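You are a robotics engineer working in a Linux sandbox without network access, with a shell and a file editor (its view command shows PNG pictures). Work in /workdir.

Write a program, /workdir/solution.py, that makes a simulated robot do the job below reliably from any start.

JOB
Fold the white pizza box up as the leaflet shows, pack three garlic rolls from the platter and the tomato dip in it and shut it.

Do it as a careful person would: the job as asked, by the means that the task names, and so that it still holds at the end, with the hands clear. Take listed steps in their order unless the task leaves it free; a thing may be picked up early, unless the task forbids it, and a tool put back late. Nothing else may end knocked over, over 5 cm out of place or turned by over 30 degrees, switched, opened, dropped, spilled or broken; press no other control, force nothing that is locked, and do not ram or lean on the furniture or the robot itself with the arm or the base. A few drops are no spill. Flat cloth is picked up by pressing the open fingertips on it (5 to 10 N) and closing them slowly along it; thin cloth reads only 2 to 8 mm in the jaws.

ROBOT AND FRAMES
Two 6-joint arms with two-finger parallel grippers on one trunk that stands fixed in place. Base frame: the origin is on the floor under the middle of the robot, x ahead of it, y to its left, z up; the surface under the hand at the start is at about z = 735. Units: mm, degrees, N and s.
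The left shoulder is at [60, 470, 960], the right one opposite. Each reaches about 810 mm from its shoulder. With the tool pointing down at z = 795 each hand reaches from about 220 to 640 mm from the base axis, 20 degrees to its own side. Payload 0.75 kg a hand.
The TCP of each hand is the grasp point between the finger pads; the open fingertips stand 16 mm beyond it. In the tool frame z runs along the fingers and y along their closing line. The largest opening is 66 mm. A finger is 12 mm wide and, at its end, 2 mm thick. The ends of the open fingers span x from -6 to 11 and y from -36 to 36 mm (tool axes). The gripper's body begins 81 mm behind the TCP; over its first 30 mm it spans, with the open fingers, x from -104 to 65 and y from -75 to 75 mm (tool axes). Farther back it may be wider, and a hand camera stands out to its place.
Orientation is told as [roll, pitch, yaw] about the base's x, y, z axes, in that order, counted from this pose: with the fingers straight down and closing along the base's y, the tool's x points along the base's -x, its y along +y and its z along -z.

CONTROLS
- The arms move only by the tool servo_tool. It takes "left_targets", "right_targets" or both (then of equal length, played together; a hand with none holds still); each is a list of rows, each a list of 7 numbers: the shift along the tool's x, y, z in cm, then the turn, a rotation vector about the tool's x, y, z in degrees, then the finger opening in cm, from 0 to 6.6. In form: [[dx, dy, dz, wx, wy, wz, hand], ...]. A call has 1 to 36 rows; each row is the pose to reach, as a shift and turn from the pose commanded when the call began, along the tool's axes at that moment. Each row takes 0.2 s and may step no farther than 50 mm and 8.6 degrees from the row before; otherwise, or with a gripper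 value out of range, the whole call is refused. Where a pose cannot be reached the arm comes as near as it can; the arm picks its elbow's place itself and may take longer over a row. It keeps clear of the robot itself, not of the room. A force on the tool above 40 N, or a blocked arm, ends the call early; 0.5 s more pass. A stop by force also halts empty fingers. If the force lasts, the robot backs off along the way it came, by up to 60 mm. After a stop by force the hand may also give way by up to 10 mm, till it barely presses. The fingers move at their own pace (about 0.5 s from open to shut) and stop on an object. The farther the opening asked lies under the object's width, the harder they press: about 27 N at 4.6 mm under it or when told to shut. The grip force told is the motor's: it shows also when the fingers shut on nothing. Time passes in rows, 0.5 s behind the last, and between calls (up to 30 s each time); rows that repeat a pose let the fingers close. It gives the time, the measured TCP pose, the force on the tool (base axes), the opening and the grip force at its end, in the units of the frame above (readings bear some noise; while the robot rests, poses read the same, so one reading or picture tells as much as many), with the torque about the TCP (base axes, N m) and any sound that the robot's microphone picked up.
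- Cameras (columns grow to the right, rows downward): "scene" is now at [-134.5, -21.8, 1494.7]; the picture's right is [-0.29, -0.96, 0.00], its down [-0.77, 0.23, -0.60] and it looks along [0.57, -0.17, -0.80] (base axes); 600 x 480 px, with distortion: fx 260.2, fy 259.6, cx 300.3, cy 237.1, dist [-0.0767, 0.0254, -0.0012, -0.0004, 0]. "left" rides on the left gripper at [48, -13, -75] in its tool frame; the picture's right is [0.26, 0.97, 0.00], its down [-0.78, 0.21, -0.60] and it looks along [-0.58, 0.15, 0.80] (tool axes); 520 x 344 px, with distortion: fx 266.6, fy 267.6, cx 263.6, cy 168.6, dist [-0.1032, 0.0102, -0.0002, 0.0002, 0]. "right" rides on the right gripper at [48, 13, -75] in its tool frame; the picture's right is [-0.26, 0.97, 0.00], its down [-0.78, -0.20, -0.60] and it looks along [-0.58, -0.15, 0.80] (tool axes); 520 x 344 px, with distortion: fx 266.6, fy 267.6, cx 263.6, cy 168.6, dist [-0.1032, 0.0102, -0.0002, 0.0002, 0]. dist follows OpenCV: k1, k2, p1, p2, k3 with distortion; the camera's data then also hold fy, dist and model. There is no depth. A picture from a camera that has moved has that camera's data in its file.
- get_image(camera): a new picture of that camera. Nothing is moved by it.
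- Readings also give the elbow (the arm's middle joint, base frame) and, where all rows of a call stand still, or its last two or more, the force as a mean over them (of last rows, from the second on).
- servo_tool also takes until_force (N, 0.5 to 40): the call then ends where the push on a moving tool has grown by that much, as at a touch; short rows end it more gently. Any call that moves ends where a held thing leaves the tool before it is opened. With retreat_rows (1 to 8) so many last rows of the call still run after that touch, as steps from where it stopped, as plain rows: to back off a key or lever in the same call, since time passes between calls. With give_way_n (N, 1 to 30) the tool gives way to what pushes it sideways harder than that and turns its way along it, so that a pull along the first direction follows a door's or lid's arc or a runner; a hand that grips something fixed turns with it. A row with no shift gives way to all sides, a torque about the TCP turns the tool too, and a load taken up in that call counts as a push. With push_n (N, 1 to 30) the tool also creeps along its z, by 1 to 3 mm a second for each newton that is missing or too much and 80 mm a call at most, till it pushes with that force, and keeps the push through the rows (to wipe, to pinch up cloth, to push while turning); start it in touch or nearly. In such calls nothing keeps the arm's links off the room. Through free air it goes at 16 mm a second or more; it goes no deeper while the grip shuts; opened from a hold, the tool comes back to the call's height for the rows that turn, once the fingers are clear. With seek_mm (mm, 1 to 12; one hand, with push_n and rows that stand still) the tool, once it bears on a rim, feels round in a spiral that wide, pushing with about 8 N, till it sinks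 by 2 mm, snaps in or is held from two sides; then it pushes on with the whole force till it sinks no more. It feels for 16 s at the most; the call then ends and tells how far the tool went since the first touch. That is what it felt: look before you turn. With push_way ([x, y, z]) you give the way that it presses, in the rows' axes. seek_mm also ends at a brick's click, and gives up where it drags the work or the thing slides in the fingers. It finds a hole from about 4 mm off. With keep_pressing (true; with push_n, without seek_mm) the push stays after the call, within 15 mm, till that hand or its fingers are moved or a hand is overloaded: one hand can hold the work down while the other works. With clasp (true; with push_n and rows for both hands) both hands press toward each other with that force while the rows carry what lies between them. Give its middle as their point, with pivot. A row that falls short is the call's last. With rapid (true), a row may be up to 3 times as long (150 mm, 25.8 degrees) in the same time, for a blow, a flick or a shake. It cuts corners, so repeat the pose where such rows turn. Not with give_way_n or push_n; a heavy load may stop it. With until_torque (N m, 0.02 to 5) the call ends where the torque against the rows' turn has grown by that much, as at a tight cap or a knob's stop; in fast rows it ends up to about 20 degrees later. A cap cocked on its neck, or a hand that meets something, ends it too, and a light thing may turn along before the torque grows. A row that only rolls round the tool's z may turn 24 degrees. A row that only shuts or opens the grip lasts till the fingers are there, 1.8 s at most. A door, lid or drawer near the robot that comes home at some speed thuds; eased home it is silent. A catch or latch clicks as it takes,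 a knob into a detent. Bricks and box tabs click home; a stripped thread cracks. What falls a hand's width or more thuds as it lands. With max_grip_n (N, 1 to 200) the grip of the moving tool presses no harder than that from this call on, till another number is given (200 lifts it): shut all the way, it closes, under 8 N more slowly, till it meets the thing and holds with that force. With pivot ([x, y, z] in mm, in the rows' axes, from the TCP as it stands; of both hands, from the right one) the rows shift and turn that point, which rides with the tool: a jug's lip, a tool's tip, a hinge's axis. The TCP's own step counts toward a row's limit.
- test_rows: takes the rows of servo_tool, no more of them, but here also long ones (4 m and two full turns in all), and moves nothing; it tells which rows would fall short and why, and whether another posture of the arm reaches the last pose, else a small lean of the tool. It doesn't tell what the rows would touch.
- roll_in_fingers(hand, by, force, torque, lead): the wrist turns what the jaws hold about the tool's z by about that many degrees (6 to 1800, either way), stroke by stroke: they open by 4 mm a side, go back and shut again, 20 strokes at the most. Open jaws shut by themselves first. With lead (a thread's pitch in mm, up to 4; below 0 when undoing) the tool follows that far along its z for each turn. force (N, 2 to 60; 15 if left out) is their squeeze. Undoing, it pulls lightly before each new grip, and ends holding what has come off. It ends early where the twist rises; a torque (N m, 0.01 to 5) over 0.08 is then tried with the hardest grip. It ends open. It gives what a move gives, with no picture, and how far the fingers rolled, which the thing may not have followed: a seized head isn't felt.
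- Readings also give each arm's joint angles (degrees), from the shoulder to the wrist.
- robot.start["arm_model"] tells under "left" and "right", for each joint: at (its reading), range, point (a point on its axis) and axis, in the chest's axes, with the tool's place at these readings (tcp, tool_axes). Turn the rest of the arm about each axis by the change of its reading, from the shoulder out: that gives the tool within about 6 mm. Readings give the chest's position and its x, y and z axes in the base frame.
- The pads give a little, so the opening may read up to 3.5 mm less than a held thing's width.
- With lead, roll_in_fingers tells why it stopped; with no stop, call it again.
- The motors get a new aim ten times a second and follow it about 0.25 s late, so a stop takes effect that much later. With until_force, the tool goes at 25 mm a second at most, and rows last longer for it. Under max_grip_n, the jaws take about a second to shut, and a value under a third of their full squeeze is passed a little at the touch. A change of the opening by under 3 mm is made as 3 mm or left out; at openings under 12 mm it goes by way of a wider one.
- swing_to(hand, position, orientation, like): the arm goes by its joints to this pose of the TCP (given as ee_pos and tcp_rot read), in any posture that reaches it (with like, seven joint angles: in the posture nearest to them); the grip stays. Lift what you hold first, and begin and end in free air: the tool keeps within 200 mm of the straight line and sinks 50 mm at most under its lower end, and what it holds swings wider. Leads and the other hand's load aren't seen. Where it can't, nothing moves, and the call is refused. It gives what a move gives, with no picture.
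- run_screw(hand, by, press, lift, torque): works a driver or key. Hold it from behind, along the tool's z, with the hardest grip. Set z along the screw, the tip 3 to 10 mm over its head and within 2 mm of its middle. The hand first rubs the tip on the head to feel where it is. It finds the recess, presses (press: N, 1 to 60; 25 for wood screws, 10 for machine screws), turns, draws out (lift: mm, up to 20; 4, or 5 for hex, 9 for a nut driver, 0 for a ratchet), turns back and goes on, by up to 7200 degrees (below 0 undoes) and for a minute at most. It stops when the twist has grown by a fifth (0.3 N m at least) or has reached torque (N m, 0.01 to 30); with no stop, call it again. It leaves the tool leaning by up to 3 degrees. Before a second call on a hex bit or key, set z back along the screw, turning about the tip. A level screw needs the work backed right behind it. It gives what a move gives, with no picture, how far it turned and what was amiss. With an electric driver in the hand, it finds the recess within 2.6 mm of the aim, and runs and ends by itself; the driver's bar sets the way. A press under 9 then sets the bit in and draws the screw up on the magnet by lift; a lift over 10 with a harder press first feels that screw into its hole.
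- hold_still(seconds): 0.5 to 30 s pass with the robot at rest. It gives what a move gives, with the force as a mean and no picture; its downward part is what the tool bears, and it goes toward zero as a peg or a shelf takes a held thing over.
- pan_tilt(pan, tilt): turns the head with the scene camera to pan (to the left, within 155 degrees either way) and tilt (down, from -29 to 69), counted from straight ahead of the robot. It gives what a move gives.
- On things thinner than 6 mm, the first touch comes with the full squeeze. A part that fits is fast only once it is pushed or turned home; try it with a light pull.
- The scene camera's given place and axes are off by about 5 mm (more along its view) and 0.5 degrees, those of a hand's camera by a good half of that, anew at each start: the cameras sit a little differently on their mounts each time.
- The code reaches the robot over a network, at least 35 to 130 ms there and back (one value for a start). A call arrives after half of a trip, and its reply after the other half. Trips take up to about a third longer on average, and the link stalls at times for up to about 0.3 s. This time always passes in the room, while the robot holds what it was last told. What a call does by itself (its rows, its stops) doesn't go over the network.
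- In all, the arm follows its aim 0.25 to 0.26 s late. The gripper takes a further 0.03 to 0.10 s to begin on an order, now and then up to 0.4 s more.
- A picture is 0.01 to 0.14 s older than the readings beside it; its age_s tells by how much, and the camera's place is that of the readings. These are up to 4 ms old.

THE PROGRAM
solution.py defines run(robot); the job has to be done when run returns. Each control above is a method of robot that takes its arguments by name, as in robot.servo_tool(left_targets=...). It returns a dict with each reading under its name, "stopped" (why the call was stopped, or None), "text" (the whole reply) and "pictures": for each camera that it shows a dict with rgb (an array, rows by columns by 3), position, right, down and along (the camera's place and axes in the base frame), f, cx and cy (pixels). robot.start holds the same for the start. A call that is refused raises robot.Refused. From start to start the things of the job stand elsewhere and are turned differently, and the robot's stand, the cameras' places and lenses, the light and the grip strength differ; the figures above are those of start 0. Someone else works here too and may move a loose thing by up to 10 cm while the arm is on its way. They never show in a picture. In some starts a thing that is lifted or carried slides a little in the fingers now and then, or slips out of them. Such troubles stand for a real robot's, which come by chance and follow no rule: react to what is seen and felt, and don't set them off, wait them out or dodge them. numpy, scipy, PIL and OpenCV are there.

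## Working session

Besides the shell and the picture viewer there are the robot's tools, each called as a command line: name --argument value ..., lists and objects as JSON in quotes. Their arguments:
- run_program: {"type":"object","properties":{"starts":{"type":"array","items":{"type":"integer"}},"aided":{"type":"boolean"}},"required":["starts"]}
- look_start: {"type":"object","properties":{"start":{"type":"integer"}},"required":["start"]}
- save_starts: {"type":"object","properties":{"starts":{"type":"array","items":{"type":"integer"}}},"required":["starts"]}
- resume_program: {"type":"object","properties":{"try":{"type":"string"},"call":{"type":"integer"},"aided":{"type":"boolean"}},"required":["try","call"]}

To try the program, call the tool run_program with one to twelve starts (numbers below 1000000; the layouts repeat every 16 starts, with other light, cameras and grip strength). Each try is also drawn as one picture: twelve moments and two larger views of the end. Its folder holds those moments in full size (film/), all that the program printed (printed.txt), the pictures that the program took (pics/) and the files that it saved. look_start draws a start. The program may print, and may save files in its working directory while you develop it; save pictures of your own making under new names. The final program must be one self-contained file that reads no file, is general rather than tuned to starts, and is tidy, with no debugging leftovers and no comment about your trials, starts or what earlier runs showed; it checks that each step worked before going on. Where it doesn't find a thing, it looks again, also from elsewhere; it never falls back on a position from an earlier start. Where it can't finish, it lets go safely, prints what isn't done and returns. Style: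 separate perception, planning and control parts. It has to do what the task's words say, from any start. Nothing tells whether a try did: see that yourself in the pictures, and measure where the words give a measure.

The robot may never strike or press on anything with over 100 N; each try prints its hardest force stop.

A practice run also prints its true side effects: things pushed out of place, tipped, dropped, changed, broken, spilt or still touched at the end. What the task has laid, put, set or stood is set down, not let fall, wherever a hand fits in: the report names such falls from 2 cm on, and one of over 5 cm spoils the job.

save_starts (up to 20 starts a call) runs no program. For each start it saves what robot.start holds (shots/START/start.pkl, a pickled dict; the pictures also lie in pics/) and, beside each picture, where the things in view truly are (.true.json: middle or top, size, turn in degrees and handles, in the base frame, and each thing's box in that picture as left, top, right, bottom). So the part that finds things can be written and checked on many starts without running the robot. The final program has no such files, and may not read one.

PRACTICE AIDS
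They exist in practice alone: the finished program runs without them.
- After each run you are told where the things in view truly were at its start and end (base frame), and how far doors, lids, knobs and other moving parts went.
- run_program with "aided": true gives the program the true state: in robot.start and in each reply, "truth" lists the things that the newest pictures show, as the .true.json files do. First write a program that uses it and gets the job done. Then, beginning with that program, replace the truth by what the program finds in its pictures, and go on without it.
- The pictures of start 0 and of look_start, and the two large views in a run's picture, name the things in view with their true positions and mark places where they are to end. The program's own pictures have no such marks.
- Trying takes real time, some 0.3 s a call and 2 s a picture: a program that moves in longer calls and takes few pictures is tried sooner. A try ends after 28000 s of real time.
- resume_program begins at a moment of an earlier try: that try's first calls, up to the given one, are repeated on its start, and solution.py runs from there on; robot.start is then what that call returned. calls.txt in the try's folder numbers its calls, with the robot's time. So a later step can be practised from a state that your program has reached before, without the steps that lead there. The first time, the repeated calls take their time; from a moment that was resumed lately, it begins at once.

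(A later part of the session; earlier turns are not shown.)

run_program --starts '[5,2]' --aided true

```text
start 5: the program ran to its end; ended at 336 s after 189 calls; force stops 2, the hardest at 43 N; side effects: none; picture: runs/024_start5/film.png
truly, at the start (base frame, mm): white pizza box middle [343.0, 92.0, 736.0], turned -132.0 degrees; garlic roll middle [454.0, -260.0, 760.0], turned 86.0 degrees; white pizza box inside top [344.0, 91.0, 738.0], turned -132.0 degrees; garlic roll middle [534.0, -252.0, 760.0], turned 46.0 degrees; garlic roll middle [614.0, -244.0, 760.0], turned 6.0 degrees; tomato dip middle [375.0, -268.0, 760.0], turned 96.0 degrees; platter middle [494.0, -256.0, 741.0], turned 96.0 degrees; white pizza box right lid wing middle [438.0, -124.0, 736.0], turned to 0.0 degrees (shut 90.0, open 0.0); white pizza box right side middle [271.0, 11.0, 736.0], turned to -0.0 degrees (shut 90.0, open 0.0); white pizza box right back ear middle [351.0, -60.0, 736.0], turned to 0.0 degrees (shut 90.0, open 0.0); white pizza box front wall middle [263.0, 164.0, 736.0], turned to -0.0 degrees (shut 90.0, open 0.0); white pizza box back wall middle [424.0, 19.0, 736.0], turned to -0.0 degrees (shut 90.0, open 0.0); white pizza box wall top middle [240.0, 184.0, 736.0], turned to -0.0 degrees (shut 90.0, open 0.0); white pizza box inner wall middle [219.0, 204.0, 736.0], turned to -0.0 degrees (shut 90.0, open 0.0); white pizza box lid middle [500.0, -49.0, 736.0], turned to 0.0 degrees (shut 90.0, open 0.0); white pizza box left side middle [416.0, 172.0, 736.0], turned to -0.0 degrees (shut 90.0, open 0.0)
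truly, at the end (base frame, mm): white pizza box middle [372.0, 151.0, 737.0], turned -168.0 degrees; garlic roll middle [454.0, -260.0, 760.0], turned 86.0 degrees; white pizza box inside top [372.0, 149.0, 738.0], turned -168.0 degrees; garlic roll middle [534.0, -252.0, 760.0], turned 46.0 degrees; tomato dip middle [375.0, -268.0, 760.0], turned 96.0 degrees; white pizza box lid middle [414.0, -56.0, 736.0], turned to 0.0 degrees (shut 90.0, open 0.0); white pizza box right side middle [286.0, 133.0, 762.0], turned to 76.3 degrees (shut 90.0, open 0.0); white pizza box left lid wing middle [511.0, -40.0, 737.0], turned to 0.1 degrees (shut 90.0, open 0.0); white pizza box right back ear middle [308.0, 28.0, 762.0], turned to 1.2 degrees (shut 90.0, open 0.0); white pizza box lid flap middle [434.0, -153.0, 737.0], turned to 0.1 degrees (shut 90.0, open 0.0); white pizza box back wall middle [394.0, 45.0, 737.0], turned to -0.0 degrees (shut 90.0, open 0.0); white pizza box right lid wing middle [320.0, -79.0, 737.0], turned to 0.3 degrees (shut 90.0, open 0.0); white pizza box left back ear middle [484.0, 64.0, 761.0], turned to 0.7 degrees (shut 90.0, open 0.0); white pizza box right front ear middle [264.0, 238.0, 762.0], turned to -1.0 degrees (shut 90.0, open 0.0); white pizza box left side middle [462.0, 169.0, 761.0], turned to 66.2 degrees (shut 90.0, open 0.0); white pizza box front wall middle [350.0, 257.0, 737.0], turned to 0.5 degrees (shut 90.0, open 0.0)
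truly, parts that move: white pizza box right lid wing turns from 90 (shut) to 0 (open) degrees: 0 at the start, 0 to 0.3 on the way, 0.3 at the end; white pizza box right side turns from 90 (shut) to 0 (open) degrees: -0 at the start, -0 to 143.1 on the way, 76.3 at the end; white pizza box right back ear turns from 90 (shut) to 0 (open) degrees: 0 at the start, -12.2 to 11.6 on the way, 1.2 at the end; white pizza box front wall turns from 90 (shut) to 0 (open) degrees: -0 at the start, -5.5 to 1 on the way, 0.5 at the end; white pizza box back wall turns from 90 (shut) to 0 (open) degrees: -0 at the start, -6.4 to 1.1 on the way, -0 at the end; white pizza box wall top turns from 90 (shut) to 0 (open) degrees: -0 at the start, -0.1 to 12.8 on the way, 0.6 at the end; white pizza box inner wall turns from 90 (shut) to 0 (open) degrees: -0 at the start, -0.1 to 68.7 on the way, 31 at the end; white pizza box lid turns from 90 (shut) to 0 (open) degrees: 0 at the start, 0 to 5 on the way, 0 at the end
5 26] T [-0.7  0.   0.1] g 55/12 | (366,156,15) T=8 I=22 Sf=66 Sn=75
149 264s lean 36 tip [  2 134   4] F [-5  6 25] T [-0.4 -0.   0.1] g 52/11 | (366,156,15) T=4 I=45 Sf=66 Sn=75
150 266s lean 54 tip [  2 134   4] F [-7  9 26] T [ 0.  -0.   0.1] g 49/12 | (366,156,15) I=69 Sf=66 Sn=75
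152 270s set fit 48 0.77 est (377,152,16) I=28 Sf=66 Sn=76 | (368,155,15) I=31 Sf=66 Sn=75
153 272s MARK tip [  3 169 114] F [ 0 -1 -3] T [-0. -0. -0.] g 66/0 | (368,155,15) I=31 Sf=66 Sn=75
156 277s hold tip [  11 -220    7] F [ 6  4 19] T [ 0.2 -0.1  0. ] g 40/0 | (368,155,15) I=31 Sf=66 Sn=75
159 283s ear 90 tip [-71  80  27] F [-7  4  4] T [ 0.1  0.1 -0. ] g 0/24 | (382,156,12 z3 t1) F=-6 I=31 Sf=66 Sn=116
160 285s ear 140 tip [-73  47  28] F [-3  4  2] T [-0. -0.  0.] g 0/24 | (383,156,12) I=31 Sf=66 Sn=112
161 286s ear 170 tip [-88  35  27] F [-1  3  0] T [-0.  0. -0.] g 0/25 | (383,156,12) I=31 Sf=66 Sn=97
164 290s inspect fit 24 0.23 REJECTED est (377,152,16) I=28 Sf=66 Sn=76 Efn=85 FIX Efn | (384,156,12) I=31 Sf=66 Sn=76
167 298s ear 90 tip [49 85 28] F [-2  2  0] T [-0.  -0.1 -0. ] g 0/21 | (383,156,12) I=31 Sf=52 Sn=76
168 300s ear 140 tip [62 53 30] F [-1  2  1] T [ 0.   0.1 -0. ] g 0/21 | (383,156,12) I=31 Sf=52 Sn=76
169 301s ear 170 tip [78 44 30] F [-3  2  0] T [-0.  0.  0.] g 0/21 | (383,156,12) I=31 Sf=52 Sn=76
172 305s inspect fit 10 0.08 REJECTED est (377,152,16) I=28 Sf=66 Eff=85 Sn=76 FIX Sf FIX Eff | (383,156,12) I=31 Sf=52 Sn=76
175 312s ear 90 tip [ 86 -81  29] F [ 8 -8  0] T [-0. -0.  0.] g 0/19 | (382,156,12) I=31 Sf=107 Ebf=3 Sn=76
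176 313s ear 140 tip [ 91 -51  27] F [ 5 -4 -1] T [0.1 0.1 0. ] g 0/19 | (376,157,13) I=31 Sf=102 Sn=76
177 315s ear 170 tip [103 -39  28] F [ 4 -3 -2] T [ 0.1 -0.   0. ] g 0/19 | (376,157,13) I=31 Sf=88 Sn=76
180 319s inspect fit 61 0.41 REJECTED est (377,152,16) I=28 Sf=52 Ebf=85 Sn=76 FIX Sf FIX Ebf | (376,156,13) I=31 Sf=66 Sn=76
183 326s ear 90 tip [ -63 -101   30] F [-5 -5  2] T [-0.  0. -0.] g 0/17 | (376,156,13 z3 t1) I=31 B=-6 L=5 Sf=66 Sn=124 Ebn=12
184 327s ear 140 tip [-63 -64  26] F [ 0 -4  1] T [0. 0. 0.] g 0/16 | (376,157,13) I=31 Sf=66 Sn=130
185 329s ear 170 tip [-78 -52  26] F [ 1 -4 -1] T [ 0. -0. -0.] g 0/17 | (376,157,13) I=31 Sf=66 Sn=105
188 333s inspect fit 52 0.68 est (379,151,13) I=28 Sf=66 Sn=76 Ebn=93 FIX Ebn | (376,157,13) I=31 Sf=66 Sn=76
[ 1.   0.3 -1.1 -2.3 -0.6 -1.2 -1.  -0.8 -1.5 -2.   2.5  5.1  0.1  0.3 -0. ] [ 0.3  0.1 -0.1 -2.4 -0.1  3.2  0.7  1.4 -0.3  0.7  0.6  2.6 -0.   0.   0. ]

start 2: the program ran to its end; ended at 342 s after 181 calls; force stops 1, the hardest at 50 N; side effects: none; picture: runs/024_start2/film.png
truly, at the start (base frame, mm): white pizza box middle [396.0, 226.0, 736.0], turned -153.0 degrees; garlic roll middle [433.0, -252.0, 760.0], turned -168.0 degrees; white pizza box inside top [396.0, 225.0, 738.0], turned -153.0 degrees; garlic roll middle [362.0, -215.0, 760.0], turned 152.0 degrees; garlic roll middle [503.0, -290.0, 760.0], turned -128.0 degrees; tomato dip middle [574.0, -328.0, 760.0], turned -118.0 degrees; white pizza box right back ear middle [349.0, 81.0, 736.0], turned to 0.0 degrees (shut 90.0, open 0.0); platter middle [468.0, -271.0, 741.0], turned -118.0 degrees; white pizza box right lid wing middle [407.0, -9.0, 736.0], turned to 0.0 degrees (shut 90.0, open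 0.0); white pizza box right side middle [299.0, 177.0, 736.0], turned to -0.0 degrees (shut 90.0, open 0.0); white pizza box back wall middle [445.0, 130.0, 736.0], turned to -0.0 degrees (shut 90.0, open 0.0); white pizza box lid middle [492.0, 38.0, 736.0], turned to 0.0 degrees (shut 90.0, open 0.0); white pizza box right front ear middle [250.0, 272.0, 736.0], turned to -0.0 degrees (shut 90.0, open 0.0); white pizza box lid flap middle [537.0, -49.0, 736.0], turned to 0.0 degrees (shut 90.0, open 0.0); white pizza box left back ear middle [541.0, 180.0, 736.0], turned to 0.0 degrees (shut 90.0, open 0.0); white pizza box left lid wing middle [581.0, 80.0, 736.0], turned to 0.0 degrees (shut 90.0, open 0.0)
truly, at the end (base frame, mm): white pizza box middle [369.0, 172.0, 737.0], turned -171.0 degrees; garlic roll middle [431.0, -256.0, 760.0], turned -167.0 degrees; white pizza box inside top [369.0, 171.0, 738.0], turned -171.0 degrees; garlic roll middle [360.0, -219.0, 760.0], turned 153.0 degrees; garlic roll middle [502.0, -292.0, 760.0], turned -127.0 degrees; tomato dip middle [573.0, -328.0, 760.0], turned -117.0 degrees; white pizza box lid middle [403.0, -36.0, 736.0], turned to 0.0 degrees (shut 90.0, open 0.0); white pizza box right side middle [285.0, 158.0, 763.0], turned to 82.1 degrees (shut 90.0, open 0.0); white pizza box left lid wing middle [500.0, -23.0, 737.0], turned to 0.1 degrees (shut 90.0, open 0.0); white pizza box right back ear middle [302.0, 52.0, 763.0], turned to -1.1 degrees (shut 90.0, open 0.0); white pizza box lid flap middle [420.0, -133.0, 737.0], turned to 0.1 degrees (shut 90.0, open 0.0); white pizza box back wall middle [386.0, 65.0, 737.0], turned to -0.0 degrees (shut 90.0, open 0.0); white pizza box right lid wing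 middle [308.0, -55.0, 737.0], turned to 0.5 degrees (shut 90.0, open 0.0); white pizza box left back ear middle [471.0, 80.0, 763.0], turned to 0.9 degrees (shut 90.0, open 0.0); white pizza box right front ear middle [266.0, 264.0, 763.0], turned to -1.5 degrees (shut 90.0, open 0.0); white pizza box left side middle [454.0, 186.0, 763.0], turned to 79.6 degrees (shut 90.0, open 0.0)
truly, parts that move: white pizza box right back ear turns from 90 (shut) to 0 (open) degrees: 0 at the start, -27.1 to 5.1 on the way, -1.1 at the end; white pizza box right lid wing turns from 90 (shut) to 0 (open) degrees: 0 at the start, 0 to 0.5 on the way, 0.5 at the end; white pizza box right side turns from 90 (shut) to 0 (open) degrees: -0 at the start, -0 to 146.9 on the way, 82.1 at the end; white pizza box back wall turns from 90 (shut) to 0 (open) degrees: -0 at the start, -3.6 to 2.6 on the way, -0 at the end; white pizza box lid turns from 90 (shut) to 0 (open) degrees: 0 at the start, 0 to 2.7 on the way, 0 at the end; white pizza box right front ear turns from 90 (shut) to 0 (open) degrees: -0 at the start, -27.1 to 14.9 on the way, -1.5 at the end; white pizza box lid flap turns from 90 (shut) to 0 (open) degrees: 0 at the start, 0 to 0.1 on the way, 0.1 at the end; white pizza box left back ear turns from 90 (shut) to 0 (open) degrees: 0 at the start, -15.4 to 0.9 on the way, 0.9 at the end
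 115] F [ 0  1 -2] T [-0. -0. -0.] g 66/0 | (362,180,13) I=28 Sf=81 Eff=-3 Ebf=-3 Sn=81 Efn=-8 Ebn=-8
148 282s hold tip [   7 -218    6] F [ 7  6 23] T [ 0.2 -0.1  0.2] g 39/0 | (362,180,13) I=28 Sf=81 Eff=-3 Ebf=-3 Sn=81 Efn=-8 Ebn=-8
151 288s ear 90 tip [-69  86  30] F [-8  5  6] T [-0.   0.1 -0.1] g 0/10 | (372,180,10 z4 t2) F=-9 I=28 B=2 Sf=81 Eff=-3 Ebf=-3 Sn=125 Efn=15 Ebn=-8
152 290s ear 140 tip [-70  49  30] F [-4  3  3] T [-0.  0.  0.] g 0/11 | (374,180,10) I=28 Sf=81 Eff=-3 Ebf=-3 Sn=121 Ebn=-8
153 291s ear 170 tip [-85  39  30] F [-1  3  2] T [-0. -0. -0.] g 0/10 | (374,180,10) I=28 Sf=81 Eff=-3 Ebf=-3 Sn=104 Ebn=-8
156 295s inspect fit 83 0.81 est (374,177,10) I=28 Sf=82 Sn=82 Efn=85 Ebn=-4 FIX Efn | (374,180,10) I=28 Sf=81 Eff=-3 Ebf=-3 Sn=82 Efn=2 Ebn=-8
159 302s ear 90 tip [66 97 33] F [4 7 4] T [ 0.1 -0.1 -0.1] g 0/8 | (373,179,10 z5 t3) F=-11 I=28 B=3 Sf=121 Eff=21 Ebf=-3 Sn=82 Efn=2 Ebn=-8
160 304s ear 140 tip [63 51 33] F [0 2 2] T [-0. -0. -0.] g 0/8 | (372,178,10) I=28 Sf=130 Ebf=-3 Sn=82 Efn=2 Ebn=-8
161 306s ear 170 tip [81 43 33] F [-2  2  1] T [-0.1 -0.   0. ] g 0/8 | (372,178,10) I=28 Sf=106 Eff=4 Ebf=-3 Sn=82 Efn=2 Ebn=-8
164 309s inspect fit 112 0.79 est (372,176,10) I=28 Sf=81 Eff=85 Sn=82 Efn=2 Ebn=-4 FIX Eff | (372,178,10) I=28 Sf=81 Eff=5 Ebf=-3 Sn=82 Efn=2 Ebn=-8
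167 317s ear 90 tip [ 62 -85  29] F [ 5 -3  1] T [ 0. -0.  0.] g 0/17 | (372,178,10) I=28 Sf=134 Sn=82 Efn=2 Ebn=-8
168 319s ear 140 tip [ 69 -52  28] F [ 5 -4 -1] T [-0.  0. -0.] g 0/17 | (372,178,10) I=28 Sf=126 Eff=2 Sn=82 Efn=2 Ebn=-8
169 320s ear 170 tip [ 83 -40  31] F [-1  3  0] T [-0.  -0.1  0. ] g 0/17 | (372,178,10) I=28 Sf=101 Eff=4 Sn=82 Efn=2 Ebn=-8
172 324s inspect fit 128 0.80 est (371,176,10) I=28 Sf=80 Eff=5 Ebf=89 Sn=82 Efn=2 Ebn=-4 FIX Ebf | (372,178,10) I=28 Sf=81 Eff=5 Sn=82 Efn=2 Ebn=-8
175 332s ear 90 tip [ -63 -100   30] F [-3 -4  2] T [ 0.1  0.1 -0. ] g 0/24 | (372,178,10 z2 t1) I=28 B=-4 L=3 Sf=81 Eff=5 Sn=132 Ebn=5
176 333s ear 140 tip [-65 -58  25] F [ 0 -3  0] T [0.  0.1 0. ] g 0/24 | (372,178,10) I=28 Sf=81 Eff=5 Sn=135 Efn=-2 Ebn=-2
177 335s ear 170 tip [-80 -46  25] F [ 1 -2 -2] T [ 0.1 -0.  -0. ] g 0/24 | (372,178,10) I=28 Sf=81 Eff=5 Sn=111 Efn=-2 Ebn=-2
180 339s inspect fit 74 0.91 est (373,174,10) I=28 Sf=80 Eff=5 Sn=82 Efn=2 Ebn=85 FIX Ebn | (373,177,10) I=28 Sf=80 Eff=5 Sn=82
[-0.8  0.4 -0.5  3.5  0.4  1.1  2.1  1.9  0.3 -1.8  0.1  6.7  0.1 -0.   0. ] [-0.4 -0.1  0.   1.8 -0.3 -0.9  0.2 -1.3  0.2 -0.7 -2.3 -4.4 -0.1 -0.1  0. ]
```

```bash
cd /workdir && cat runs/024_start5/printed.txt | cut -c1-200 | head -150
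```

```text
  0   0s scene fit 276 0.94 est (347,89,48)  | (343,92,48) 
  2   3s inspect fit 86 0.46 est (348,85,48)  | (343,92,48) 
  4   6s inspect fit 147 0.80 est (347,89,48)  | (343,92,48) 
  7  10s inspect fit 139 0.91 est (347,88,48)  | (343,92,48) 
  9  13s inspect fit 149 0.86 est (347,87,48)  | (343,92,48) 
 11  18s pressed tip [ 0 24  7] F [ 3  7 25] T [ 0.1  0.4 -0.3] g 39/0 | (343,92,48) 
 11  18s pressed tip [  -3 -219    7] F [-6  2 18] T [-0.1 -0.1 -0.2] g 40/0 | (343,92,48) 
 12  22s dragged tip [33 38  8] F [-7 -3 16] T [ 0.1 -0.  -0. ] g 40/0 | (372,147,22) 
 12  22s dragged tip [ -15 -211    8] F [ 7 -6 11] T [-0.1 -0.1 -0.1] g 40/2 | (372,147,22) 
 15  27s after drag fit 136 0.71 est (376,148,22)  | (373,150,22) 
 17  32s pressed tip [ 2 27  6] F [ 0 -1 23] T [ 0.4 -0.3  0.1] g 40/0 | (373,150,22) 
 17  32s pressed tip [   0 -216    7] F [ 3  1 16] T [0.  0.  0.2] g 39/0 | (373,150,22) 
 18  34s dragged tip [ 6 30  6] F [-13  -1  28] T [ 0.5 -0.1  0.2] g 38/0 | (383,160,15) 
 18  34s dragged tip [  -6 -215    8] F [ 8 -3 10] T [-0.1 -0.1 -0. ] g 40/1 | (383,160,15) 
 21  38s after drag fit 161 0.79 est (390,162,13)  | (387,164,13) 
 23  43s pressed tip [ 3 29  6] F [-4  6 29] T [-0.1  0.5 -0.2] g 40/0 | (387,164,13) 
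 23  43s pressed tip [   5 -217    7] F [-1  1 16] T [0.2 0.  0.1] g 40/0 | (387,164,13) 
 24  45s dragged tip [ 4 30  6] F [-12   2  25] T [ 0.4 -0.2  0.2] g 38/0 | (388,165,12) 
 24  45s dragged tip [   0 -217    7] F [ 8 -4 11] T [-0.  -0.1  0.1] g 40/0 | (388,165,12) 
 27  49s after drag fit 174 0.82 est (394,164,11)  | (390,166,11) 
 29  52s hover near side fit 120 0.83 est (395,162,12)  | (390,166,11) 
 32  56s down tip [-69  -6   3] F [ 1  2 30] T [ 0.   0.8 -0.1] g 66/0 | (390,166,11) 
 34  59s squeeze tip [-70  -6   3] F [-5  3 25] T [ 0.  -0.7  0. ] g 58/16 | (389,165,11) Sn=2
 35  62s lean 14 tip [-70  -7   4] F [-5  2 26] T [ 0.  -0.9 -0.1] g 58/14 | (389,165,11) Sn=19
 36  64s lean 21 tip [-70  -8   5] F [-4  3 27] T [ 0.  -0.8 -0.1] g 57/15 | (389,165,11) Sn=26
 37  66s lean 28 tip [-76  -8   5] F [-7  3 27] T [-0.  -0.5  0.1] g 51/12 | (389,165,11) Sn=32
 39  70s set fit 130 0.83 est (396,161,12) Sn=12 | (391,166,11) Sn=12
 42  74s down tip [-67  -3   3] F [-1  0 33] T [ 0.2 -1.1  0.2] g 66/0 | (391,166,11) Sn=12
 43  76s squeeze tip [-68  -2   3] F [ 0 -5 14] T [ 0.2 -0.5  0.2] g 59/11 | (391,165,11) Sn=12
 44  78s lean 18 tip [-69  -4   5] F [-5  4 26] T [-0.1 -0.7 -0.1] g 57/13 | (391,166,11) Sn=33
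 45  80s lean 36 tip [-72  -5   6] F [-7  4 27] T [ 0.  -0.4 -0.1] g 52/11 | (391,166,11) Sn=51
 46  82s lean 54 tip [-75  -4   7] F [-9  6 31] T [ 0.1 -0.2 -0.1] g 49/13 | (391,166,11) Sn=67
 48  86s set fit 125 0.85 est (399,161,12) Sn=33 | (395,166,11) Sn=31
 51  91s down tip [-67  -4   4] F [-1  1 28] T [ 0.1 -0.9  0.1] g 66/0 | (395,166,11) Sn=31
 52  93s squeeze tip [-66  -4   4] F [ 3 -6 23] T [ 0.1 -0.6 -0.2] g 52/12 | (393,166,11) Sn=31
 53  94s lean 18 tip [-67  -6   5] F [-3  2 26] T [-0.  -0.5 -0.1] g 48/11 | (393,166,11) Sn=54
   STOP 54 ['close:969', 'stroke:992', 'fold_flat:1014'] stopped in row 7 (left hand): the force on the tool passed its limit at 41 N (the rea
 54  96s close tip [-77  -5   8] F [ 1  3 10] T [-0.  -0.3  0. ] g 36/13 | (396,166,11) Sn=58
 55  99s lean 36 tip [-74  -5   6] F [-2  1 22] T [ 0.1 -0.2 -0.1] g 19/0 | (397,167,11) Sn=100
 57 102s set fit 123 0.84 est (407,162,12) Sn=51 | (403,166,11) Sn=50
 60 108s down tip [-64  -4   3] F [ 0 -2 27] T [ 0.1 -0.8  0.1] g 55/0 | (403,166,11) Sn=50
 61 109s squeeze tip [-64  -4   4] F [ 0  0 22] T [ 0.  -0.5 -0.1] g 34/2 | (401,166,11) Sn=60
 62 111s close tip [-65  -4   4] F [-6  2 26] T [-0.  -0.3  0. ] g 15/0 | (400,166,11) Sn=81
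 63 114s over tip [-71  -6   6] F [-7  3 27] T [ 0.3  0.  -0.1] g 2/20 | (400,166,11) Sn=136 Ebn=-3
 65 118s set fit 109 0.74 est (414,162,12) Sn=71 | (410,167,11) Sn=71
 68 124s down tip [-36  -6   4] F [ 0 -2 26] T [ 0.1 -0.9  0. ] g 66/0 | (410,167,11) Sn=71
 69 126s lean tip [-36  -8   6] F [-1  3 26] T [ 0.1 -0.7 -0.1] g 64/0 | (410,167,11) Sn=82
 70 128s close tip [-38  -8   6] F [-7  4 28] T [ 0.  -0.4  0.1] g 37/0 | (410,167,11) Sn=113
 71 130s close tip [-42  -8   7] F [-11   7  32] T [0.  0.5 0. ] g 20/12 | (410,167,11) Sn=143 Ebn=-12
   STOP 72 ['stroke:1000', 'fold_flat:1014', 'run:1124'] stopped in row 1 (left hand): the force on the tool passed its limit at 43 N (the rea
 73 131s set fit 0 0.00 REJECTED est (414,162,12) Sn=86 FIX Sn | (413,167,11) Sn=122
 76 135s hover far side fit 1 0.01 REJECTED est (414,162,12) Sn=122 FIX Sn | (445,169,11) Sn=76
 79 139s down tip [43  2  8] F [-5  4 30] T [ 0.2 -0.9  0.2] g 65/0 | (448,168,11) Sn=76
 81 142s squeeze tip [72  3  6] F [10 -4 17] T [ 0. -0. -0.] g 34/2 | (431,170,11) Sn=76
 82 145s lean 14 tip [73  3  6] F [ 7 -3 15] T [-0.1  0.   0. ] g 19/0 | (426,170,12) Sn=76
 84 148s set fit 87 0.65 est (424,156,12) Sf=-2 Sn=76 | (417,166,12) Sn=76
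 87 152s down tip [ 79 -11   6] F [ 6 -4 29] T [ 0.  1. -0.] g 66/0 | (417,166,12) Sn=76
 89 155s squeeze tip [ 81 -10   5] F [ 7 -5 16] T [-0.1  0.5  0.1] g 59/14 | (415,165,12) Sf=2 Sn=76
 90 158s lean 14 tip [85 -9  5] F [10 -5 16] T [0.1 0.5 0. ] g 54/13 | (412,165,13) Sf=17 Sn=76
 91 159s lean 21 tip [87 -9  5] F [ 6 -4 16] T [-0.   0.2  0.1] g 39/0 | (411,165,13) Sn=76
 93 163s set fit 82 0.66 est (414,154,13) Sf=-3 Sn=76 FIX Sf | (407,164,13) Sn=76
 96 167s down tip [ 78 -10   5] F [ 3 -2 33] T [ 0.1  0.2 -0.2] g 66/0 | (407,164,13) Sn=76
 98 170s squeeze tip [78 -9  5] F [ 7 -5 18] T [-0.2  0.4  0. ] g 60/15 | (405,165,13) Sf=4 Sn=76
 99 174s lean 14 tip [87 -8  5] F [ 8 -3 19] T [-0.1  0.3 -0. ] g 52/14 | (399,165,14) Sf=17 Sn=76
100 175s lean 21 tip [92 -7  5] F [ 4 -3 17] T [0.  0.2 0.1] g 36/0 | (396,164,14) Sf=2 Sn=75
102 178s set fit 91 0.72 est (399,152,14) Sf=-3 Sn=76 FIX Sf | (391,162,14) Sf=3 Sn=75
105 183s down tip [ 80 -11   5] F [ 3  0 28] T [-0.   0.9 -0. ] g 66/0 | (391,162,14) Sf=3 Sn=75
107 186s squeeze tip [ 82 -11   5] F [ 9 -7 17] T [-0.1  0.5  0.1] g 58/14 | (389,162,14) Sf=5 Sn=75
108 189s lean 14 tip [ 90 -10   5] F [ 7 -4 17] T [0.  0.5 0.1] g 50/15 | (383,162,15) Sf=18 Sn=75
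109 190s lean 21 tip [90 -9  5] F [ 7 -5 18] T [0.1 0.5 0. ] g 50/15 | (382,162,15) Sf=25 Sn=75
110 192s lean 28 tip [90 -9  5] F [ 8 -4 18] T [-0.1  0.4  0. ] g 50/15 | (382,162,15) Sf=32 Sn=75
112 196s set fit 84 0.67 est (388,150,15) Sf=2 Sn=76 FIX Sf | (380,161,15) Sf=10 Sn=75
115 200s down tip [ 80 -12   5] F [ 4 -3 29] T [-0.   0.8 -0. ] g 66/0 | (380,161,15) Sf=10 Sn=75
116 202s squeeze tip [ 80 -13   5] F [ 6 -7 16] T [-0.1  0.4  0.1] g 59/13 | (380,162,15) Sf=10 Sn=75
117 204s lean 18 tip [ 85 -11   5] F [ 6 -3 14] T [-0.2  0.3  0. ] g 53/8 | (376,162,16) Sf=32 Sn=75
118 206s lean 36 tip [90 -9  5] F [ 6 -5 19] T [-0.   0.3  0.2] g 49/12 | (374,161,16) Sf=49 Sn=75
119 208s lean 54 tip [90 -8  5] F [ 1  0 27] T [0.4 0.3 0.5] g 49/12 | (374,161,16) Sf=66 Sn=75
121 212s set fit 82 0.73 est (382,152,16) Sf=31 Sn=76 | (374,161,16) Sf=29 Sn=75
124 218s down tip [ 76 -11   5] F [ 4 -1 27] T [ 0.   0.8 -0. ] g 65/0 | (374,161,16) Sf=29 Sn=75
125 219s squeeze tip [ 78 -11   5] F [ 4 -5 17] T [-0.   0.4 -0.1] g 53/8 | (373,161,16) Sf=31 Sn=75
126 221s lean 18 tip [ 88 -10   5] F [ 7 -5 15] T [-0.   0.3  0.2] g 41/5 | (367,160,17) Sf=52 Sn=75
   STOP 127 ['close:969', 'stroke:992', 'fold_flat:1014'] stopped in row 7 (left hand): the held thing left the tool; the commanded pose is now
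127 223s close tip [86 -8  4] F [-1  1  2] T [-0.2  0.1  0. ] g 17/2 | (362,161,16) Sf=87 Sn=75
128 226s over tip [87 -5  5] F [ 1  3 24] T [0.3 1.4 0.2] g 4/20 | (365,161,16) Sf=125 Sn=75
130 230s set fit 37 0.34 REJECTED est (382,152,16) Sf=71 Sn=76 FIX Sf | (363,157,15) Sf=66 Sn=75
133 236s hover inner fit 46 0.74 est (377,154,18) Sf=66 Sn=76 | (363,157,15) Sf=66 Sn=75
136 240s down tip [  7 130   4] F [ 1  3 30] T [-0.5 -0.  -0. ] g 66/0 | (363,157,15) Sf=66 Sn=75
138 243s squeeze tip [  6 131   3] F [-3  6 28] T [-0.8  0.  -0.1] g 58/16 | (363,157,15) T=2 Sf=66 Sn=75
139 246s lean 14 tip [  5 130   4] F [-5  6 27] T [-0.8  0.1  0. ] g 57/14 | (363,157,15) T=9 I=10 Sf=66 Sn=75
140 247s lean 21 tip [  4 131   4] F [-5  5 26] T [-0.7  0.1  0.1] g 57/12 | (364,157,15) T=13 I=14 Sf=66 Sn=75
141 250s lean 28 tip [  3 134   4] F [-7  7 26] T [-0.5  0.1  0.1] g 53/15 | (364,157,15) T=8 I=26 Sf=66 Sn=75
143 253s set fit 40 0.65 est (378,153,18) I=7 Sf=66 Sn=76 | (366,156,15) I=7 Sf=66 Sn=75
146 258s down tip [  5 132   4] F [-1  3 33] T [-0.9 -0.  -0.1] g 66/0 | (366,156,15) I=7 Sf=66 Sn=75
147 259s squeeze tip [  5 133   3] F [-2  2 23] T [-0.7 -0.1  0. ] g 56/11 | (366,156,15) I=7 Sf=66 Sn=75
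148 262s lean 18 tip [  4 133   4] F [-4  5 26] T [-0.7  0.   0.1] g 55/12 | (366,156,15) T=8 I=22 Sf=66 Sn=75
149 264s lean 36 tip [  2 134   4] F [-5  6 25] T [-0.4 -0.   0.1] g 52/11 | (366,156,15) T=4 I=45 Sf=66 Sn=75
150 266s lean 54 tip [  2 134   4] F [-7  9 26] T [ 0.  -0.   0.1] g 49/12 | (366,156,15) I=69 Sf=66 Sn=75
152 270s set fit 48 0.77 est (377,152,16) I=28 Sf=66 Sn=76 | (368,155,15) I=31 Sf=66 Sn=75
153 272s MARK tip [  3 169 114] F [ 0 -1 -3] T [-0. -0. -0.] g 66/0 | (368,155,15) I=31 Sf=66 Sn=75
156 277s hold tip [  11 -220    7] F [ 6  4 19] T [ 0.2 -0.1  0. ] g 40/0 | (368,155,15) I=31 Sf=66 Sn=75
159 283s ear 90 tip [-71  80  27] F [-7  4  4] T [ 0.1  0.1 -0. ] g 0/24 | (382,156,12 z3 t1) F=-6 I=31 Sf=66 Sn=116
160 285s ear 140 tip [-73  47  28] F [-3  4  2] T [-0. -0.  0.] g 0/24 | (383,156,12) I=31 Sf=66 Sn=112
161 286s ear 170 tip [-88  35  27] F [-1  3  0] T [-0.  0. -0.] g 0/25 | (383,156,12) I=31 Sf=66 Sn=97
164 290s inspect fit 24 0.23 REJECTED est (377,152,16) I=28 Sf=66 Sn=76 Efn=85 FIX Efn | (384,156,12) I=31 Sf=66 Sn=76
167 298s ear 90 tip [49 85 28] F [-2  2  0] T [-0.  -0.1 -0. ] g 0/21 | (383,156,12) I=31 Sf=52 Sn=76
168 300s ear 140 tip [62 53 30] F [-1  2  1] T [ 0.   0.1 -0. ] g 0/21 | (383,156,12) I=31 Sf=52 Sn=76
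169 301s ear 170 tip [78 44 30] F [-3  2  0] T [-0.  0.  0.] g 0/21 | (383,156,12) I=31 Sf=52 Sn=76
172 305s inspect fit 10 0.08 REJECTED est (377,152,16) I=28 Sf=66 Eff=85 Sn=76 FIX Sf FIX Eff | (383,156,12) I=31 Sf=52 Sn=76
175 312s ear 90 tip [ 86 -81  29] F [ 8 -8  0] T [-0. -0.  0.] g 0/19 | (382,156,12) I=31 Sf=107 Ebf=3 Sn=76
176 313s ear 140 tip [ 91 -51  27] F [ 5 -4 -1] T [0.1 0.1 0. ] g 0/19 | (376,157,13) I=31 Sf=102 Sn=76
177 315s ear 170 tip [103 -39  28] F [ 4 -3 -2] T [ 0.1 -0.   0. ] g 0/19 | (376,157,13) I=31 Sf=88 Sn=76
180 319s inspect fit 61 0.41 REJECTED est (377,152,16) I=28 Sf=52 Ebf=85 Sn=76 FIX Sf FIX Ebf | (376,156,13) I=31 Sf=66 Sn=76
183 326s ear 90 tip [ -63 -101   30] F [-5 -5  2] T [-0.  0. -0.] g 0/17 | (376,156,13 z3 t1) I=31 B=-6 L=5 Sf=66 Sn=124 Ebn=12
184 327s ear 140 tip [-63 -64  26] F [ 0 -4  1] T [0. 0. 0.] g 0/16 | (376,157,13) I=31 Sf=66 Sn=130
185 329s ear 170 tip [-78 -52  26] F [ 1 -4 -1] T [ 0. -0. -0.] g 0/17 | (376,157,13) I=31 Sf=66 Sn=105
188 333s inspect fit 52 0.68 est (379,151,13) I=28 Sf=66 Sn=76 Ebn=93 FIX Ebn | (376,157,13) I=31 Sf=66 Sn=76
[ 1.   0.3 -1.1 -2.3 -0.6 -1.2 -1.  -0.8 -1.5 -2.   2.5  5.1  0.1  0.3 -0. ] [ 0.3  0.1 -0.1 -2.4 -0.1  3.2  0.7  1.4 -0.3  0.7  0.6  2.6 -0.   0.   0. ]
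```

```bash
cd /workdir && cat runs/024_start2/printed.txt | cut -c1-200 | head -130
```

```text
  0   0s scene fit 337 0.94 est (405,224,27)  | (396,226,27) 
  2   4s inspect fit 154 0.75 est (400,223,27)  | (396,226,27) 
  4   7s inspect fit 135 0.71 est (399,224,27)  | (396,226,27) 
  7  12s inspect fit 182 0.88 est (398,225,27)  | (396,226,27) 
  9  15s inspect fit 170 0.93 est (399,225,27)  | (396,226,27) 
 11  19s pressed tip [ 1 29  3] F [-2 -1 22] T [ 0.3 -0.2  0.1] g 40/0 | (396,226,27) 
 11  19s pressed tip [   2 -218    6] F [ 1 -1 17] T [0.  0.1 0. ] g 40/0 | (396,226,27) 
 12  23s dragged tip [ 3 26  4] F [-4 10 22] T [ 0.4 -0.1  0.1] g 40/1 | (398,182,12) 
 12  23s dragged tip [ -21 -226    6] F [ 8  3 10] T [ 0.  -0.1  0. ] g 40/0 | (398,182,12) 
 15  28s after drag fit 191 0.91 est (402,180,12)  | (398,182,12) 
 17  33s pressed tip [ 0 27  3] F [ 0  1 19] T [ 0.3 -0.2  0.1] g 40/0 | (399,182,12) 
 17  33s pressed tip [   3 -219    6] F [ 0 -1 16] T [0.1 0.1 0.1] g 39/0 | (399,182,12) 
 18  35s dragged tip [ 0 27  4] F [-3  5 22] T [ 0.5 -0.1  0.1] g 40/0 | (396,178,9) 
 18  35s dragged tip [  -5 -222    6] F [ 8  3 10] T [ 0.  -0.1  0. ] g 39/1 | (396,178,9) 
 21  40s after drag fit 180 0.83 est (399,176,9)  | (396,178,9) 
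 23  43s hover near side fit 118 0.87 est (398,175,9)  | (396,178,9) 
 26  47s down tip [-75  -2   3] F [ 2 -2 27] T [ 0.   0.9 -0.1] g 65/0 | (396,178,9) 
 28  50s squeeze tip [-76  -2   3] F [-4  2 24] T [ 0.1 -0.7  0.1] g 58/16 | (393,178,9) Sn=2
 29  53s lean 14 tip [-76  -2   3] F [-4  2 24] T [ 0.2 -0.8  0.2] g 57/14 | (393,178,9) Sn=18
 30  55s lean 21 tip [-76  -2   3] F [-5  4 28] T [ 0.1 -0.7  0.1] g 56/15 | (393,178,9) Sn=26
 31  57s lean 28 tip [-82  -1   4] F [-7  3 26] T [ 0.  -0.3  0.1] g 50/12 | (393,178,9) Sn=32
 33  61s set fit 132 0.90 est (400,174,9) Sn=13 | (397,178,9) Sn=12
 36  66s down tip [-74  -1   3] F [-1 -1 32] T [ 0.2 -1.   0.1] g 66/0 | (397,178,9) Sn=12
 37  67s squeeze tip [-78   0   3] F [ 2 -6 12] T [-0.1 -0.3 -0.1] g 55/9 | (396,179,9) Sn=12
 38  70s lean 18 tip [-78  -1   3] F [-6  4 27] T [ 0.1 -0.7  0. ] g 53/12 | (396,179,8) Sn=31
 39  72s lean 36 tip [-82   0   4] F [-6  2 28] T [ 0.2 -0.3  0.1] g 49/10 | (397,179,9) Sn=49
 40  74s lean 54 tip [-81   0   4] F [-7  5 31] T [ 0.2 -0.2 -0. ] g 49/13 | (397,179,9) Sn=67
 42  79s set fit 122 0.89 est (400,175,9) Sn=34 | (398,180,9) Sn=33
 45  84s down tip [-68  -2   3] F [ 1  0 31] T [ 0.2 -1.   0.1] g 66/0 | (398,180,9) Sn=33
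 46  86s squeeze tip [-69  -2   3] F [ 2 -5 27] T [ 0.2 -0.6  0.1] g 54/12 | (398,180,9) Sn=33
 47  88s lean 18 tip [-71  -1   3] F [-3  1 23] T [ 0.  -0.4 -0. ] g 47/9 | (398,180,9) Sn=58
 48  90s close tip [-74  -1   3] F [-6  2 27] T [-0.1 -0.1  0. ] g 15/0 | (398,180,9) Sn=94
 49  92s over tip [-78   0   4] F [-7  4 25] T [-0.2 -0.2  0.3] g 2/22 | (399,180,9) Sn=129
 51  96s set fit 125 0.82 est (407,178,9) Sn=68 | (406,182,9) Sn=67
 54 102s down tip [-42  -2   3] F [-1 -2 30] T [ 0.2 -1.   0.2] g 66/0 | (406,182,9) Sn=67
 55 105s lean tip [-42  -2   3] F [ 0  1 24] T [ 0.1 -0.6 -0.1] g 65/0 | (406,182,9) Sn=82
 56 107s close tip [-43  -2   3] F [-7  3 29] T [ 0.1 -0.3  0.1] g 37/0 | (405,182,9) Sn=112
 57 109s close tip [-47  -2   3] F [-9  3 31] T [0.2 0.6 0. ] g 20/9 | (405,182,9) Sn=144 Efn=-20 Ebn=-20
 59 113s set fit 112 0.68 est (410,179,9) Sn=78 FIX Efn FIX Ebn | (410,183,9) Sn=77 Efn=-4 Ebn=-4
 62 119s down tip [-39  -1   3] F [-2 -2 31] T [ 0.3 -1.   0.2] g 66/0 | (410,183,9) Sn=77 Efn=-4 Ebn=-4
 63 121s lean tip [-39  -1   3] F [-1  0 25] T [ 0.1 -0.6 -0.1] g 64/0 | (410,183,9) Sn=86 Efn=-4 Ebn=-4
 64 123s close tip [-39  -2   3] F [-6  2 27] T [ 0.1 -0.2  0.1] g 35/0 | (409,184,9) Sn=124 Efn=-4 Ebn=-4
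 65 126s close tip [-44  -2   4] F [-9  4 28] T [ 0.2  0.6 -0. ] g 21/10 | (409,184,9) Sn=147 Efn=-27 Ebn=-27
 67 129s set fit 97 0.73 est (415,181,9) Sn=90 Efn=-4 Ebn=-4 FIX Sn | (414,186,9) Sn=82 Efn=-8 Ebn=-8
 70 134s hover far side fit 94 0.75 est (416,181,9) Sn=82 Efn=-4 Ebn=-4 | (414,186,9) Sn=82 Efn=-8 Ebn=-8
 73 138s down tip [74 -3  2] F [ 5 -3 27] T [0.  0.5 0.1] g 66/0 | (414,186,9) Sn=82 Efn=-8 Ebn=-8
 75 141s squeeze tip [75 -2  2] F [ 8 -5 18] T [-0.1  0.6 -0.1] g 59/15 | (411,186,9) Sf=2 Sn=82 Efn=-8 Ebn=-8
 76 144s lean 14 tip [76 -2  2] F [ 6 -4 20] T [-0.1  0.6  0. ] g 57/14 | (409,186,10) Sf=18 Sn=82 Efn=-8 Ebn=-8
 77 146s lean 21 tip [82 -2  3] F [ 3 -2 19] T [-0.1  0.3  0. ] g 42/0 | (406,186,10) Sf=6 Sn=82 Efn=-8 Ebn=-8
 79 150s set fit 93 0.73 est (405,180,10) Sf=6 Sn=82 Efn=-4 Ebn=-4 | (403,185,10) Sf=6 Sn=82 Efn=-8 Ebn=-8
 82 155s down tip [74 -3  2] F [ 0 -1 27] T [ 0.  -0.1  0.1] g 66/0 | (403,185,10) Sf=6 Sn=82 Efn=-8 Ebn=-8
 83 156s squeeze tip [75 -3  2] F [ 6 -5 18] T [ 0.1  0.5 -0. ] g 59/12 | (403,185,10) Sf=7 Sn=82 Efn=-8 Ebn=-8
 84 159s lean 18 tip [78 -3  2] F [ 8 -6 17] T [0.1 0.4 0.2] g 55/11 | (400,185,11) Sf=29 Sn=82 Efn=-8 Ebn=-8
 85 161s lean 36 tip [83 -3  3] F [ 6 -4 15] T [-0.3  0.3  0.2] g 50/12 | (396,185,11) Sf=44 Sn=81 Efn=-8 Ebn=-8
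 86 162s lean 54 tip [82 -3  4] F [ 2  1 27] T [0.  0.3 0.1] g 50/11 | (396,185,11) Sf=62 Sn=81 Efn=-8 Ebn=-8
 88 167s set fit 82 0.73 est (398,181,11) Sf=30 Sn=82 Efn=-4 Ebn=-4 | (396,185,11) Sf=29 Sn=81 Efn=-8 Ebn=-8
 91 172s down tip [71 -3  2] F [ 5 -3 26] T [ 0.   0.9 -0. ] g 65/0 | (396,185,11) Sf=29 Sn=81 Efn=-8 Ebn=-8
 92 174s squeeze tip [74 -2  2] F [ 6 -5 17] T [ 0.   0.4 -0. ] g 53/10 | (394,185,11) Sf=30 Sn=81 Efn=-8 Ebn=-8
 93 176s lean 18 tip [82 -2  3] F [ 7 -5 16] T [-0.1  0.2  0.1] g 42/10 | (388,185,12) Sf=50 Sn=81 Efn=-8 Ebn=-8
 94 178s close tip [84 -2  6] F [11 -5 22] T [0.  0.3 0.1] g 37/19 | (383,184,13) Sf=55 Sn=81 Efn=-8 Ebn=-8
 95 180s lean 36 tip [83 -2  6] F [-1  6 30] T [-0.2  0.5  0.1] g 37/18 | (383,184,13) Sf=72 Sn=81 Efn=-8 Ebn=-8
 96 182s lean 54 tip [81 -3  6] F [-5  8 34] T [-0.2  0.3  0.1] g 36/19 | (383,184,13) Sf=91 Sn=81 Efn=-8 Ebn=-8
 98 186s set fit 83 0.77 est (388,179,12) Sf=46 Sn=82 Efn=-4 Ebn=-4 | (385,183,12) Sf=46 Sn=81 Efn=-8 Ebn=-8
101 192s down tip [71 -1  2] F [ 4 -2 31] T [ 0.1  1.  -0. ] g 58/0 | (385,183,12) Sf=46 Sn=81 Efn=-8 Ebn=-8
102 194s squeeze tip [72  0  2] F [ 3 -5 19] T [-0.   0.5  0. ] g 37/2 | (385,183,12) Sf=56 Sn=81 Efn=-8 Ebn=-8
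103 196s close tip [71  0  2] F [ 8 -6 17] T [-0.   0.2  0. ] g 16/0 | (384,184,12) Sf=80 Sn=81 Efn=-8 Ebn=-8
104 199s over tip [79  0  3] F [ 3 -4 26] T [0.6 0.7 0.5] g 3/19 | (378,183,12) Sf=130 Sn=81 Efn=-8 Ebn=-8
106 204s set fit 83 0.76 est (379,179,12) Sf=70 Sn=82 Efn=-4 Ebn=-4 | (376,183,12) Sf=69 Sn=81 Efn=-8 Ebn=-8
109 210s down tip [41 -4  2] F [ 5 -3 28] T [-0.   1.  -0.1] g 66/0 | (376,183,12) Sf=69 Sn=81 Efn=-8 Ebn=-8
110 212s lean tip [41 -3  3] F [ 5 -6 13] T [-0.1  0.3  0.1] g 65/0 | (375,183,12) Sf=84 Sn=81 Efn=-8 Ebn=-8
111 214s close tip [42 -3  3] F [ 2 -1 31] T [0.2 0.4 0.1] g 38/0 | (375,184,12) Sf=114 Sn=81 Efn=-8 Ebn=-8
112 216s close tip [48 -3  5] F [10 -3 23] T [-0.  -0.4 -0.1] g 20/10 | (374,184,12) Sf=143 Eff=-12 Ebf=-12 Sn=81 Efn=-8 Ebn=-8
114 220s set fit 86 0.74 est (372,178,12) Sf=78 Sn=82 Efn=-4 Ebn=-4 | (369,182,13) Sf=77 Sn=81 Efn=-8 Ebn=-8
117 226s down tip [39 -4  2] F [ 3 -3 30] T [-0.   1.   0.1] g 66/0 | (369,182,13) Sf=77 Sn=81 Efn=-8 Ebn=-8
118 228s lean tip [39 -4  3] F [ 5 -5 15] T [-0.1  0.3  0.2] g 64/0 | (368,183,13) Sf=87 Sn=81 Efn=-8 Ebn=-8
119 230s close tip [39 -3  3] F [ 3 -1 30] T [0.2 0.4 0. ] g 38/0 | (368,183,13) Sf=119 Sn=81 Efn=-8 Ebn=-8
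120 233s close tip [46 -4  5] F [10 -3 25] T [ 0.  -0.4 -0.1] g 20/9 | (367,183,13) Sf=144 Eff=-15 Ebf=-15 Sn=81 Efn=-8 Ebn=-8
122 236s set fit 89 0.75 est (366,178,13) Sf=82 Sn=82 Efn=-4 Ebn=-4 | (362,182,13) Sf=81 Eff=-3 Ebf=-3 Sn=81 Efn=-8 Ebn=-8
125 242s hover inner fit 37 0.61 est (364,179,13) Sf=82 Sn=82 Efn=-4 Ebn=-4 | (362,182,13) Sf=81 Eff=-3 Ebf=-3 Sn=81 Efn=-8 Ebn=-8
128 247s down tip [  0 134   3] F [ 3  0 31] T [ 1.2  0.2 -0. ] g 66/0 | (362,182,13) Sf=81 Eff=-3 Ebf=-3 Sn=81 Efn=-8 Ebn=-8
130 250s squeeze tip [  0 138   2] F [-3  9 28] T [-0.7  0.1 -0.2] g 52/12 | (362,183,13) I=2 Sf=81 Eff=-3 Ebf=-3 Sn=81 Efn=-8 Ebn=-8
131 252s lean 14 tip [  0 137   3] F [-4  8 28] T [-0.7 -0.  -0.1] g 51/15 | (362,183,13) T=2 I=15 Sf=81 Eff=-3 Ebf=-3 Sn=81 Efn=-8 Ebn=-8
132 254s lean 21 tip [  0 138   3] F [-3  9 30] T [-0.6  0.1 -0.1] g 51/14 | (362,183,13) T=2 I=23 Sf=81 Eff=-3 Ebf=-3 Sn=81 Efn=-8 Ebn=-8
133 256s lean 28 tip [  0 138   3] F [-4 10 32] T [-0.6  0.1 -0. ] g 50/13 | (362,183,13) T=2 I=30 Sf=81 Eff=-3 Ebf=-3 Sn=81 Efn=-8 Ebn=-8
   STOP 134 ['stroke:1000', 'fold_flat:1014', 'run:1124'] stopped in row 2 (left hand): the force on the tool passed its limit at 50 N (the rea
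135 256s set fit 43 0.80 est (364,180,13) I=10 Sf=82 Sn=82 Efn=-4 Ebn=-4 | (362,183,13) I=9 Sf=81 Eff=-3 Ebf=-3 Sn=81 Efn=-8 Ebn=-8
138 262s down tip [ -1 138   3] F [ 2 -2 26] T [0.9 0.  0.1] g 65/0 | (363,180,13) I=9 Sf=81 Eff=-3 Ebf=-3 Sn=81 Efn=-8 Ebn=-8
139 264s squeeze tip [ -1 141   2] F [ 0  2 23] T [-0.5  0.1 -0. ] g 48/12 | (363,182,13) T=-2 I=8 Sf=81 Eff=-3 Ebf=-3 Sn=81 Efn=-8 Ebn=-8
140 266s lean 18 tip [ -1 141   3] F [-3  7 26] T [-0.6  0.1 -0.1] g 48/10 | (363,182,13) T=3 I=24 Sf=81 Eff=-3 Ebf=-3 Sn=81 Efn=-8 Ebn=-8
141 268s lean 36 tip [ -1 140   3] F [-4  7 28] T [-0.4  0.2  0. ] g 48/12 | (363,182,13) I=44 Sf=81 Eff=-3 Ebf=-3 Sn=81 Efn=-8 Ebn=-8
142 269s lean 54 tip [ -1 139   3] F [-4  7 27] T [-0.2  0.1  0.1] g 48/12 | (363,182,13) I=62 Sf=81 Eff=-3 Ebf=-3 Sn=81 Efn=-8 Ebn=-8
144 274s set fit 43 0.72 est (366,179,14) I=28 Sf=82 Sn=82 Efn=-4 Ebn=-4 | (362,180,13) I=28 Sf=81 Eff=-3 Ebf=-3 Sn=81 Efn=-8 Ebn=-8
145 276s MARK tip [  1 171 115] F [ 0  1 -2] T [-0. -0. -0.] g 66/0 | (362,180,13) I=28 Sf=81 Eff=-3 Ebf=-3 Sn=81 Efn=-8 Ebn=-8
148 282s hold tip [   7 -218    6] F [ 7  6 23] T [ 0.2 -0.1  0.2] g 39/0 | (362,180,13) I=28 Sf=81 Eff=-3 Ebf=-3 Sn=81 Efn=-8 Ebn=-8
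151 288s ear 90 tip [-69  86  30] F [-8  5  6] T [-0.   0.1 -0.1] g 0/10 | (372,180,10 z4 t2) F=-9 I=28 B=2 Sf=81 Eff=-3 Ebf=-3 Sn=125 Efn=15 Ebn=-8
152 290s ear 140 tip [-70  49  30] F [-4  3  3] T [-0.  0.  0.] g 0/11 | (374,180,10) I=28 Sf=81 Eff=-3 Ebf=-3 Sn=121 Ebn=-8
153 291s ear 170 tip [-85  39  30] F [-1  3  2] T [-0. -0. -0.] g 0/10 | (374,180,10) I=28 Sf=81 Eff=-3 Ebf=-3 Sn=104 Ebn=-8
156 295s inspect fit 83 0.81 est (374,177,10) I=28 Sf=82 Sn=82 Efn=85 Ebn=-4 FIX Efn | (374,180,10) I=28 Sf=81 Eff=-3 Ebf=-3 Sn=82 Efn=2 Ebn=-8
159 302s ear 90 tip [66 97 33] F [4 7 4] T [ 0.1 -0.1 -0.1] g 0/8 | (373,179,10 z5 t3) F=-11 I=28 B=3 Sf=121 Eff=21 Ebf=-3 Sn=82 Efn=2 Ebn=-8
160 304s ear 140 tip [63 51 33] F [0 2 2] T [-0. -0. -0.] g 0/8 | (372,178,10) I=28 Sf=130 Ebf=-3 Sn=82 Efn=2 Ebn=-8
161 306s ear 170 tip [81 43 33] F [-2  2  1] T [-0.1 -0.   0. ] g 0/8 | (372,178,10) I=28 Sf=106 Eff=4 Ebf=-3 Sn=82 Efn=2 Ebn=-8
164 309s inspect fit 112 0.79 est (372,176,10) I=28 Sf=81 Eff=85 Sn=82 Efn=2 Ebn=-4 FIX Eff | (372,178,10) I=28 Sf=81 Eff=5 Ebf=-3 Sn=82 Efn=2 Ebn=-8
167 317s ear 90 tip [ 62 -85  29] F [ 5 -3  1] T [ 0. -0.  0.] g 0/17 | (372,178,10) I=28 Sf=134 Sn=82 Efn=2 Ebn=-8
168 319s ear 140 tip [ 69 -52  28] F [ 5 -4 -1] T [-0.  0. -0.] g 0/17 | (372,178,10) I=28 Sf=126 Eff=2 Sn=82 Efn=2 Ebn=-8
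169 320s ear 170 tip [ 83 -40  31] F [-1  3  0] T [-0.  -0.1  0. ] g 0/17 | (372,178,10) I=28 Sf=101 Eff=4 Sn=82 Efn=2 Ebn=-8
172 324s inspect fit 128 0.80 est (371,176,10) I=28 Sf=80 Eff=5 Ebf=89 Sn=82 Efn=2 Ebn=-4 FIX Ebf | (372,178,10) I=28 Sf=81 Eff=5 Sn=82 Efn=2 Ebn=-8
175 332s ear 90 tip [ -63 -100   30] F [-3 -4  2] T [ 0.1  0.1 -0. ] g 0/24 | (372,178,10 z2 t1) I=28 B=-4 L=3 Sf=81 Eff=5 Sn=132 Ebn=5
176 333s ear 140 tip [-65 -58  25] F [ 0 -3  0] T [0.  0.1 0. ] g 0/24 | (372,178,10) I=28 Sf=81 Eff=5 Sn=135 Efn=-2 Ebn=-2
177 335s ear 170 tip [-80 -46  25] F [ 1 -2 -2] T [ 0.1 -0.  -0. ] g 0/24 | (372,178,10) I=28 Sf=81 Eff=5 Sn=111 Efn=-2 Ebn=-2
180 339s inspect fit 74 0.91 est (373,174,10) I=28 Sf=80 Eff=5 Sn=82 Efn=2 Ebn=85 FIX Ebn | (373,177,10) I=28 Sf=80 Eff=5 Sn=82
[-0.8  0.4 -0.5  3.5  0.4  1.1  2.1  1.9  0.3 -1.8  0.1  6.7  0.1 -0.   0. ] [-0.4 -0.1  0.   1.8 -0.3 -0.9  0.2 -1.3  0.2 -0.7 -2.3 -4.4 -0.1 -0.1  0. ]
```

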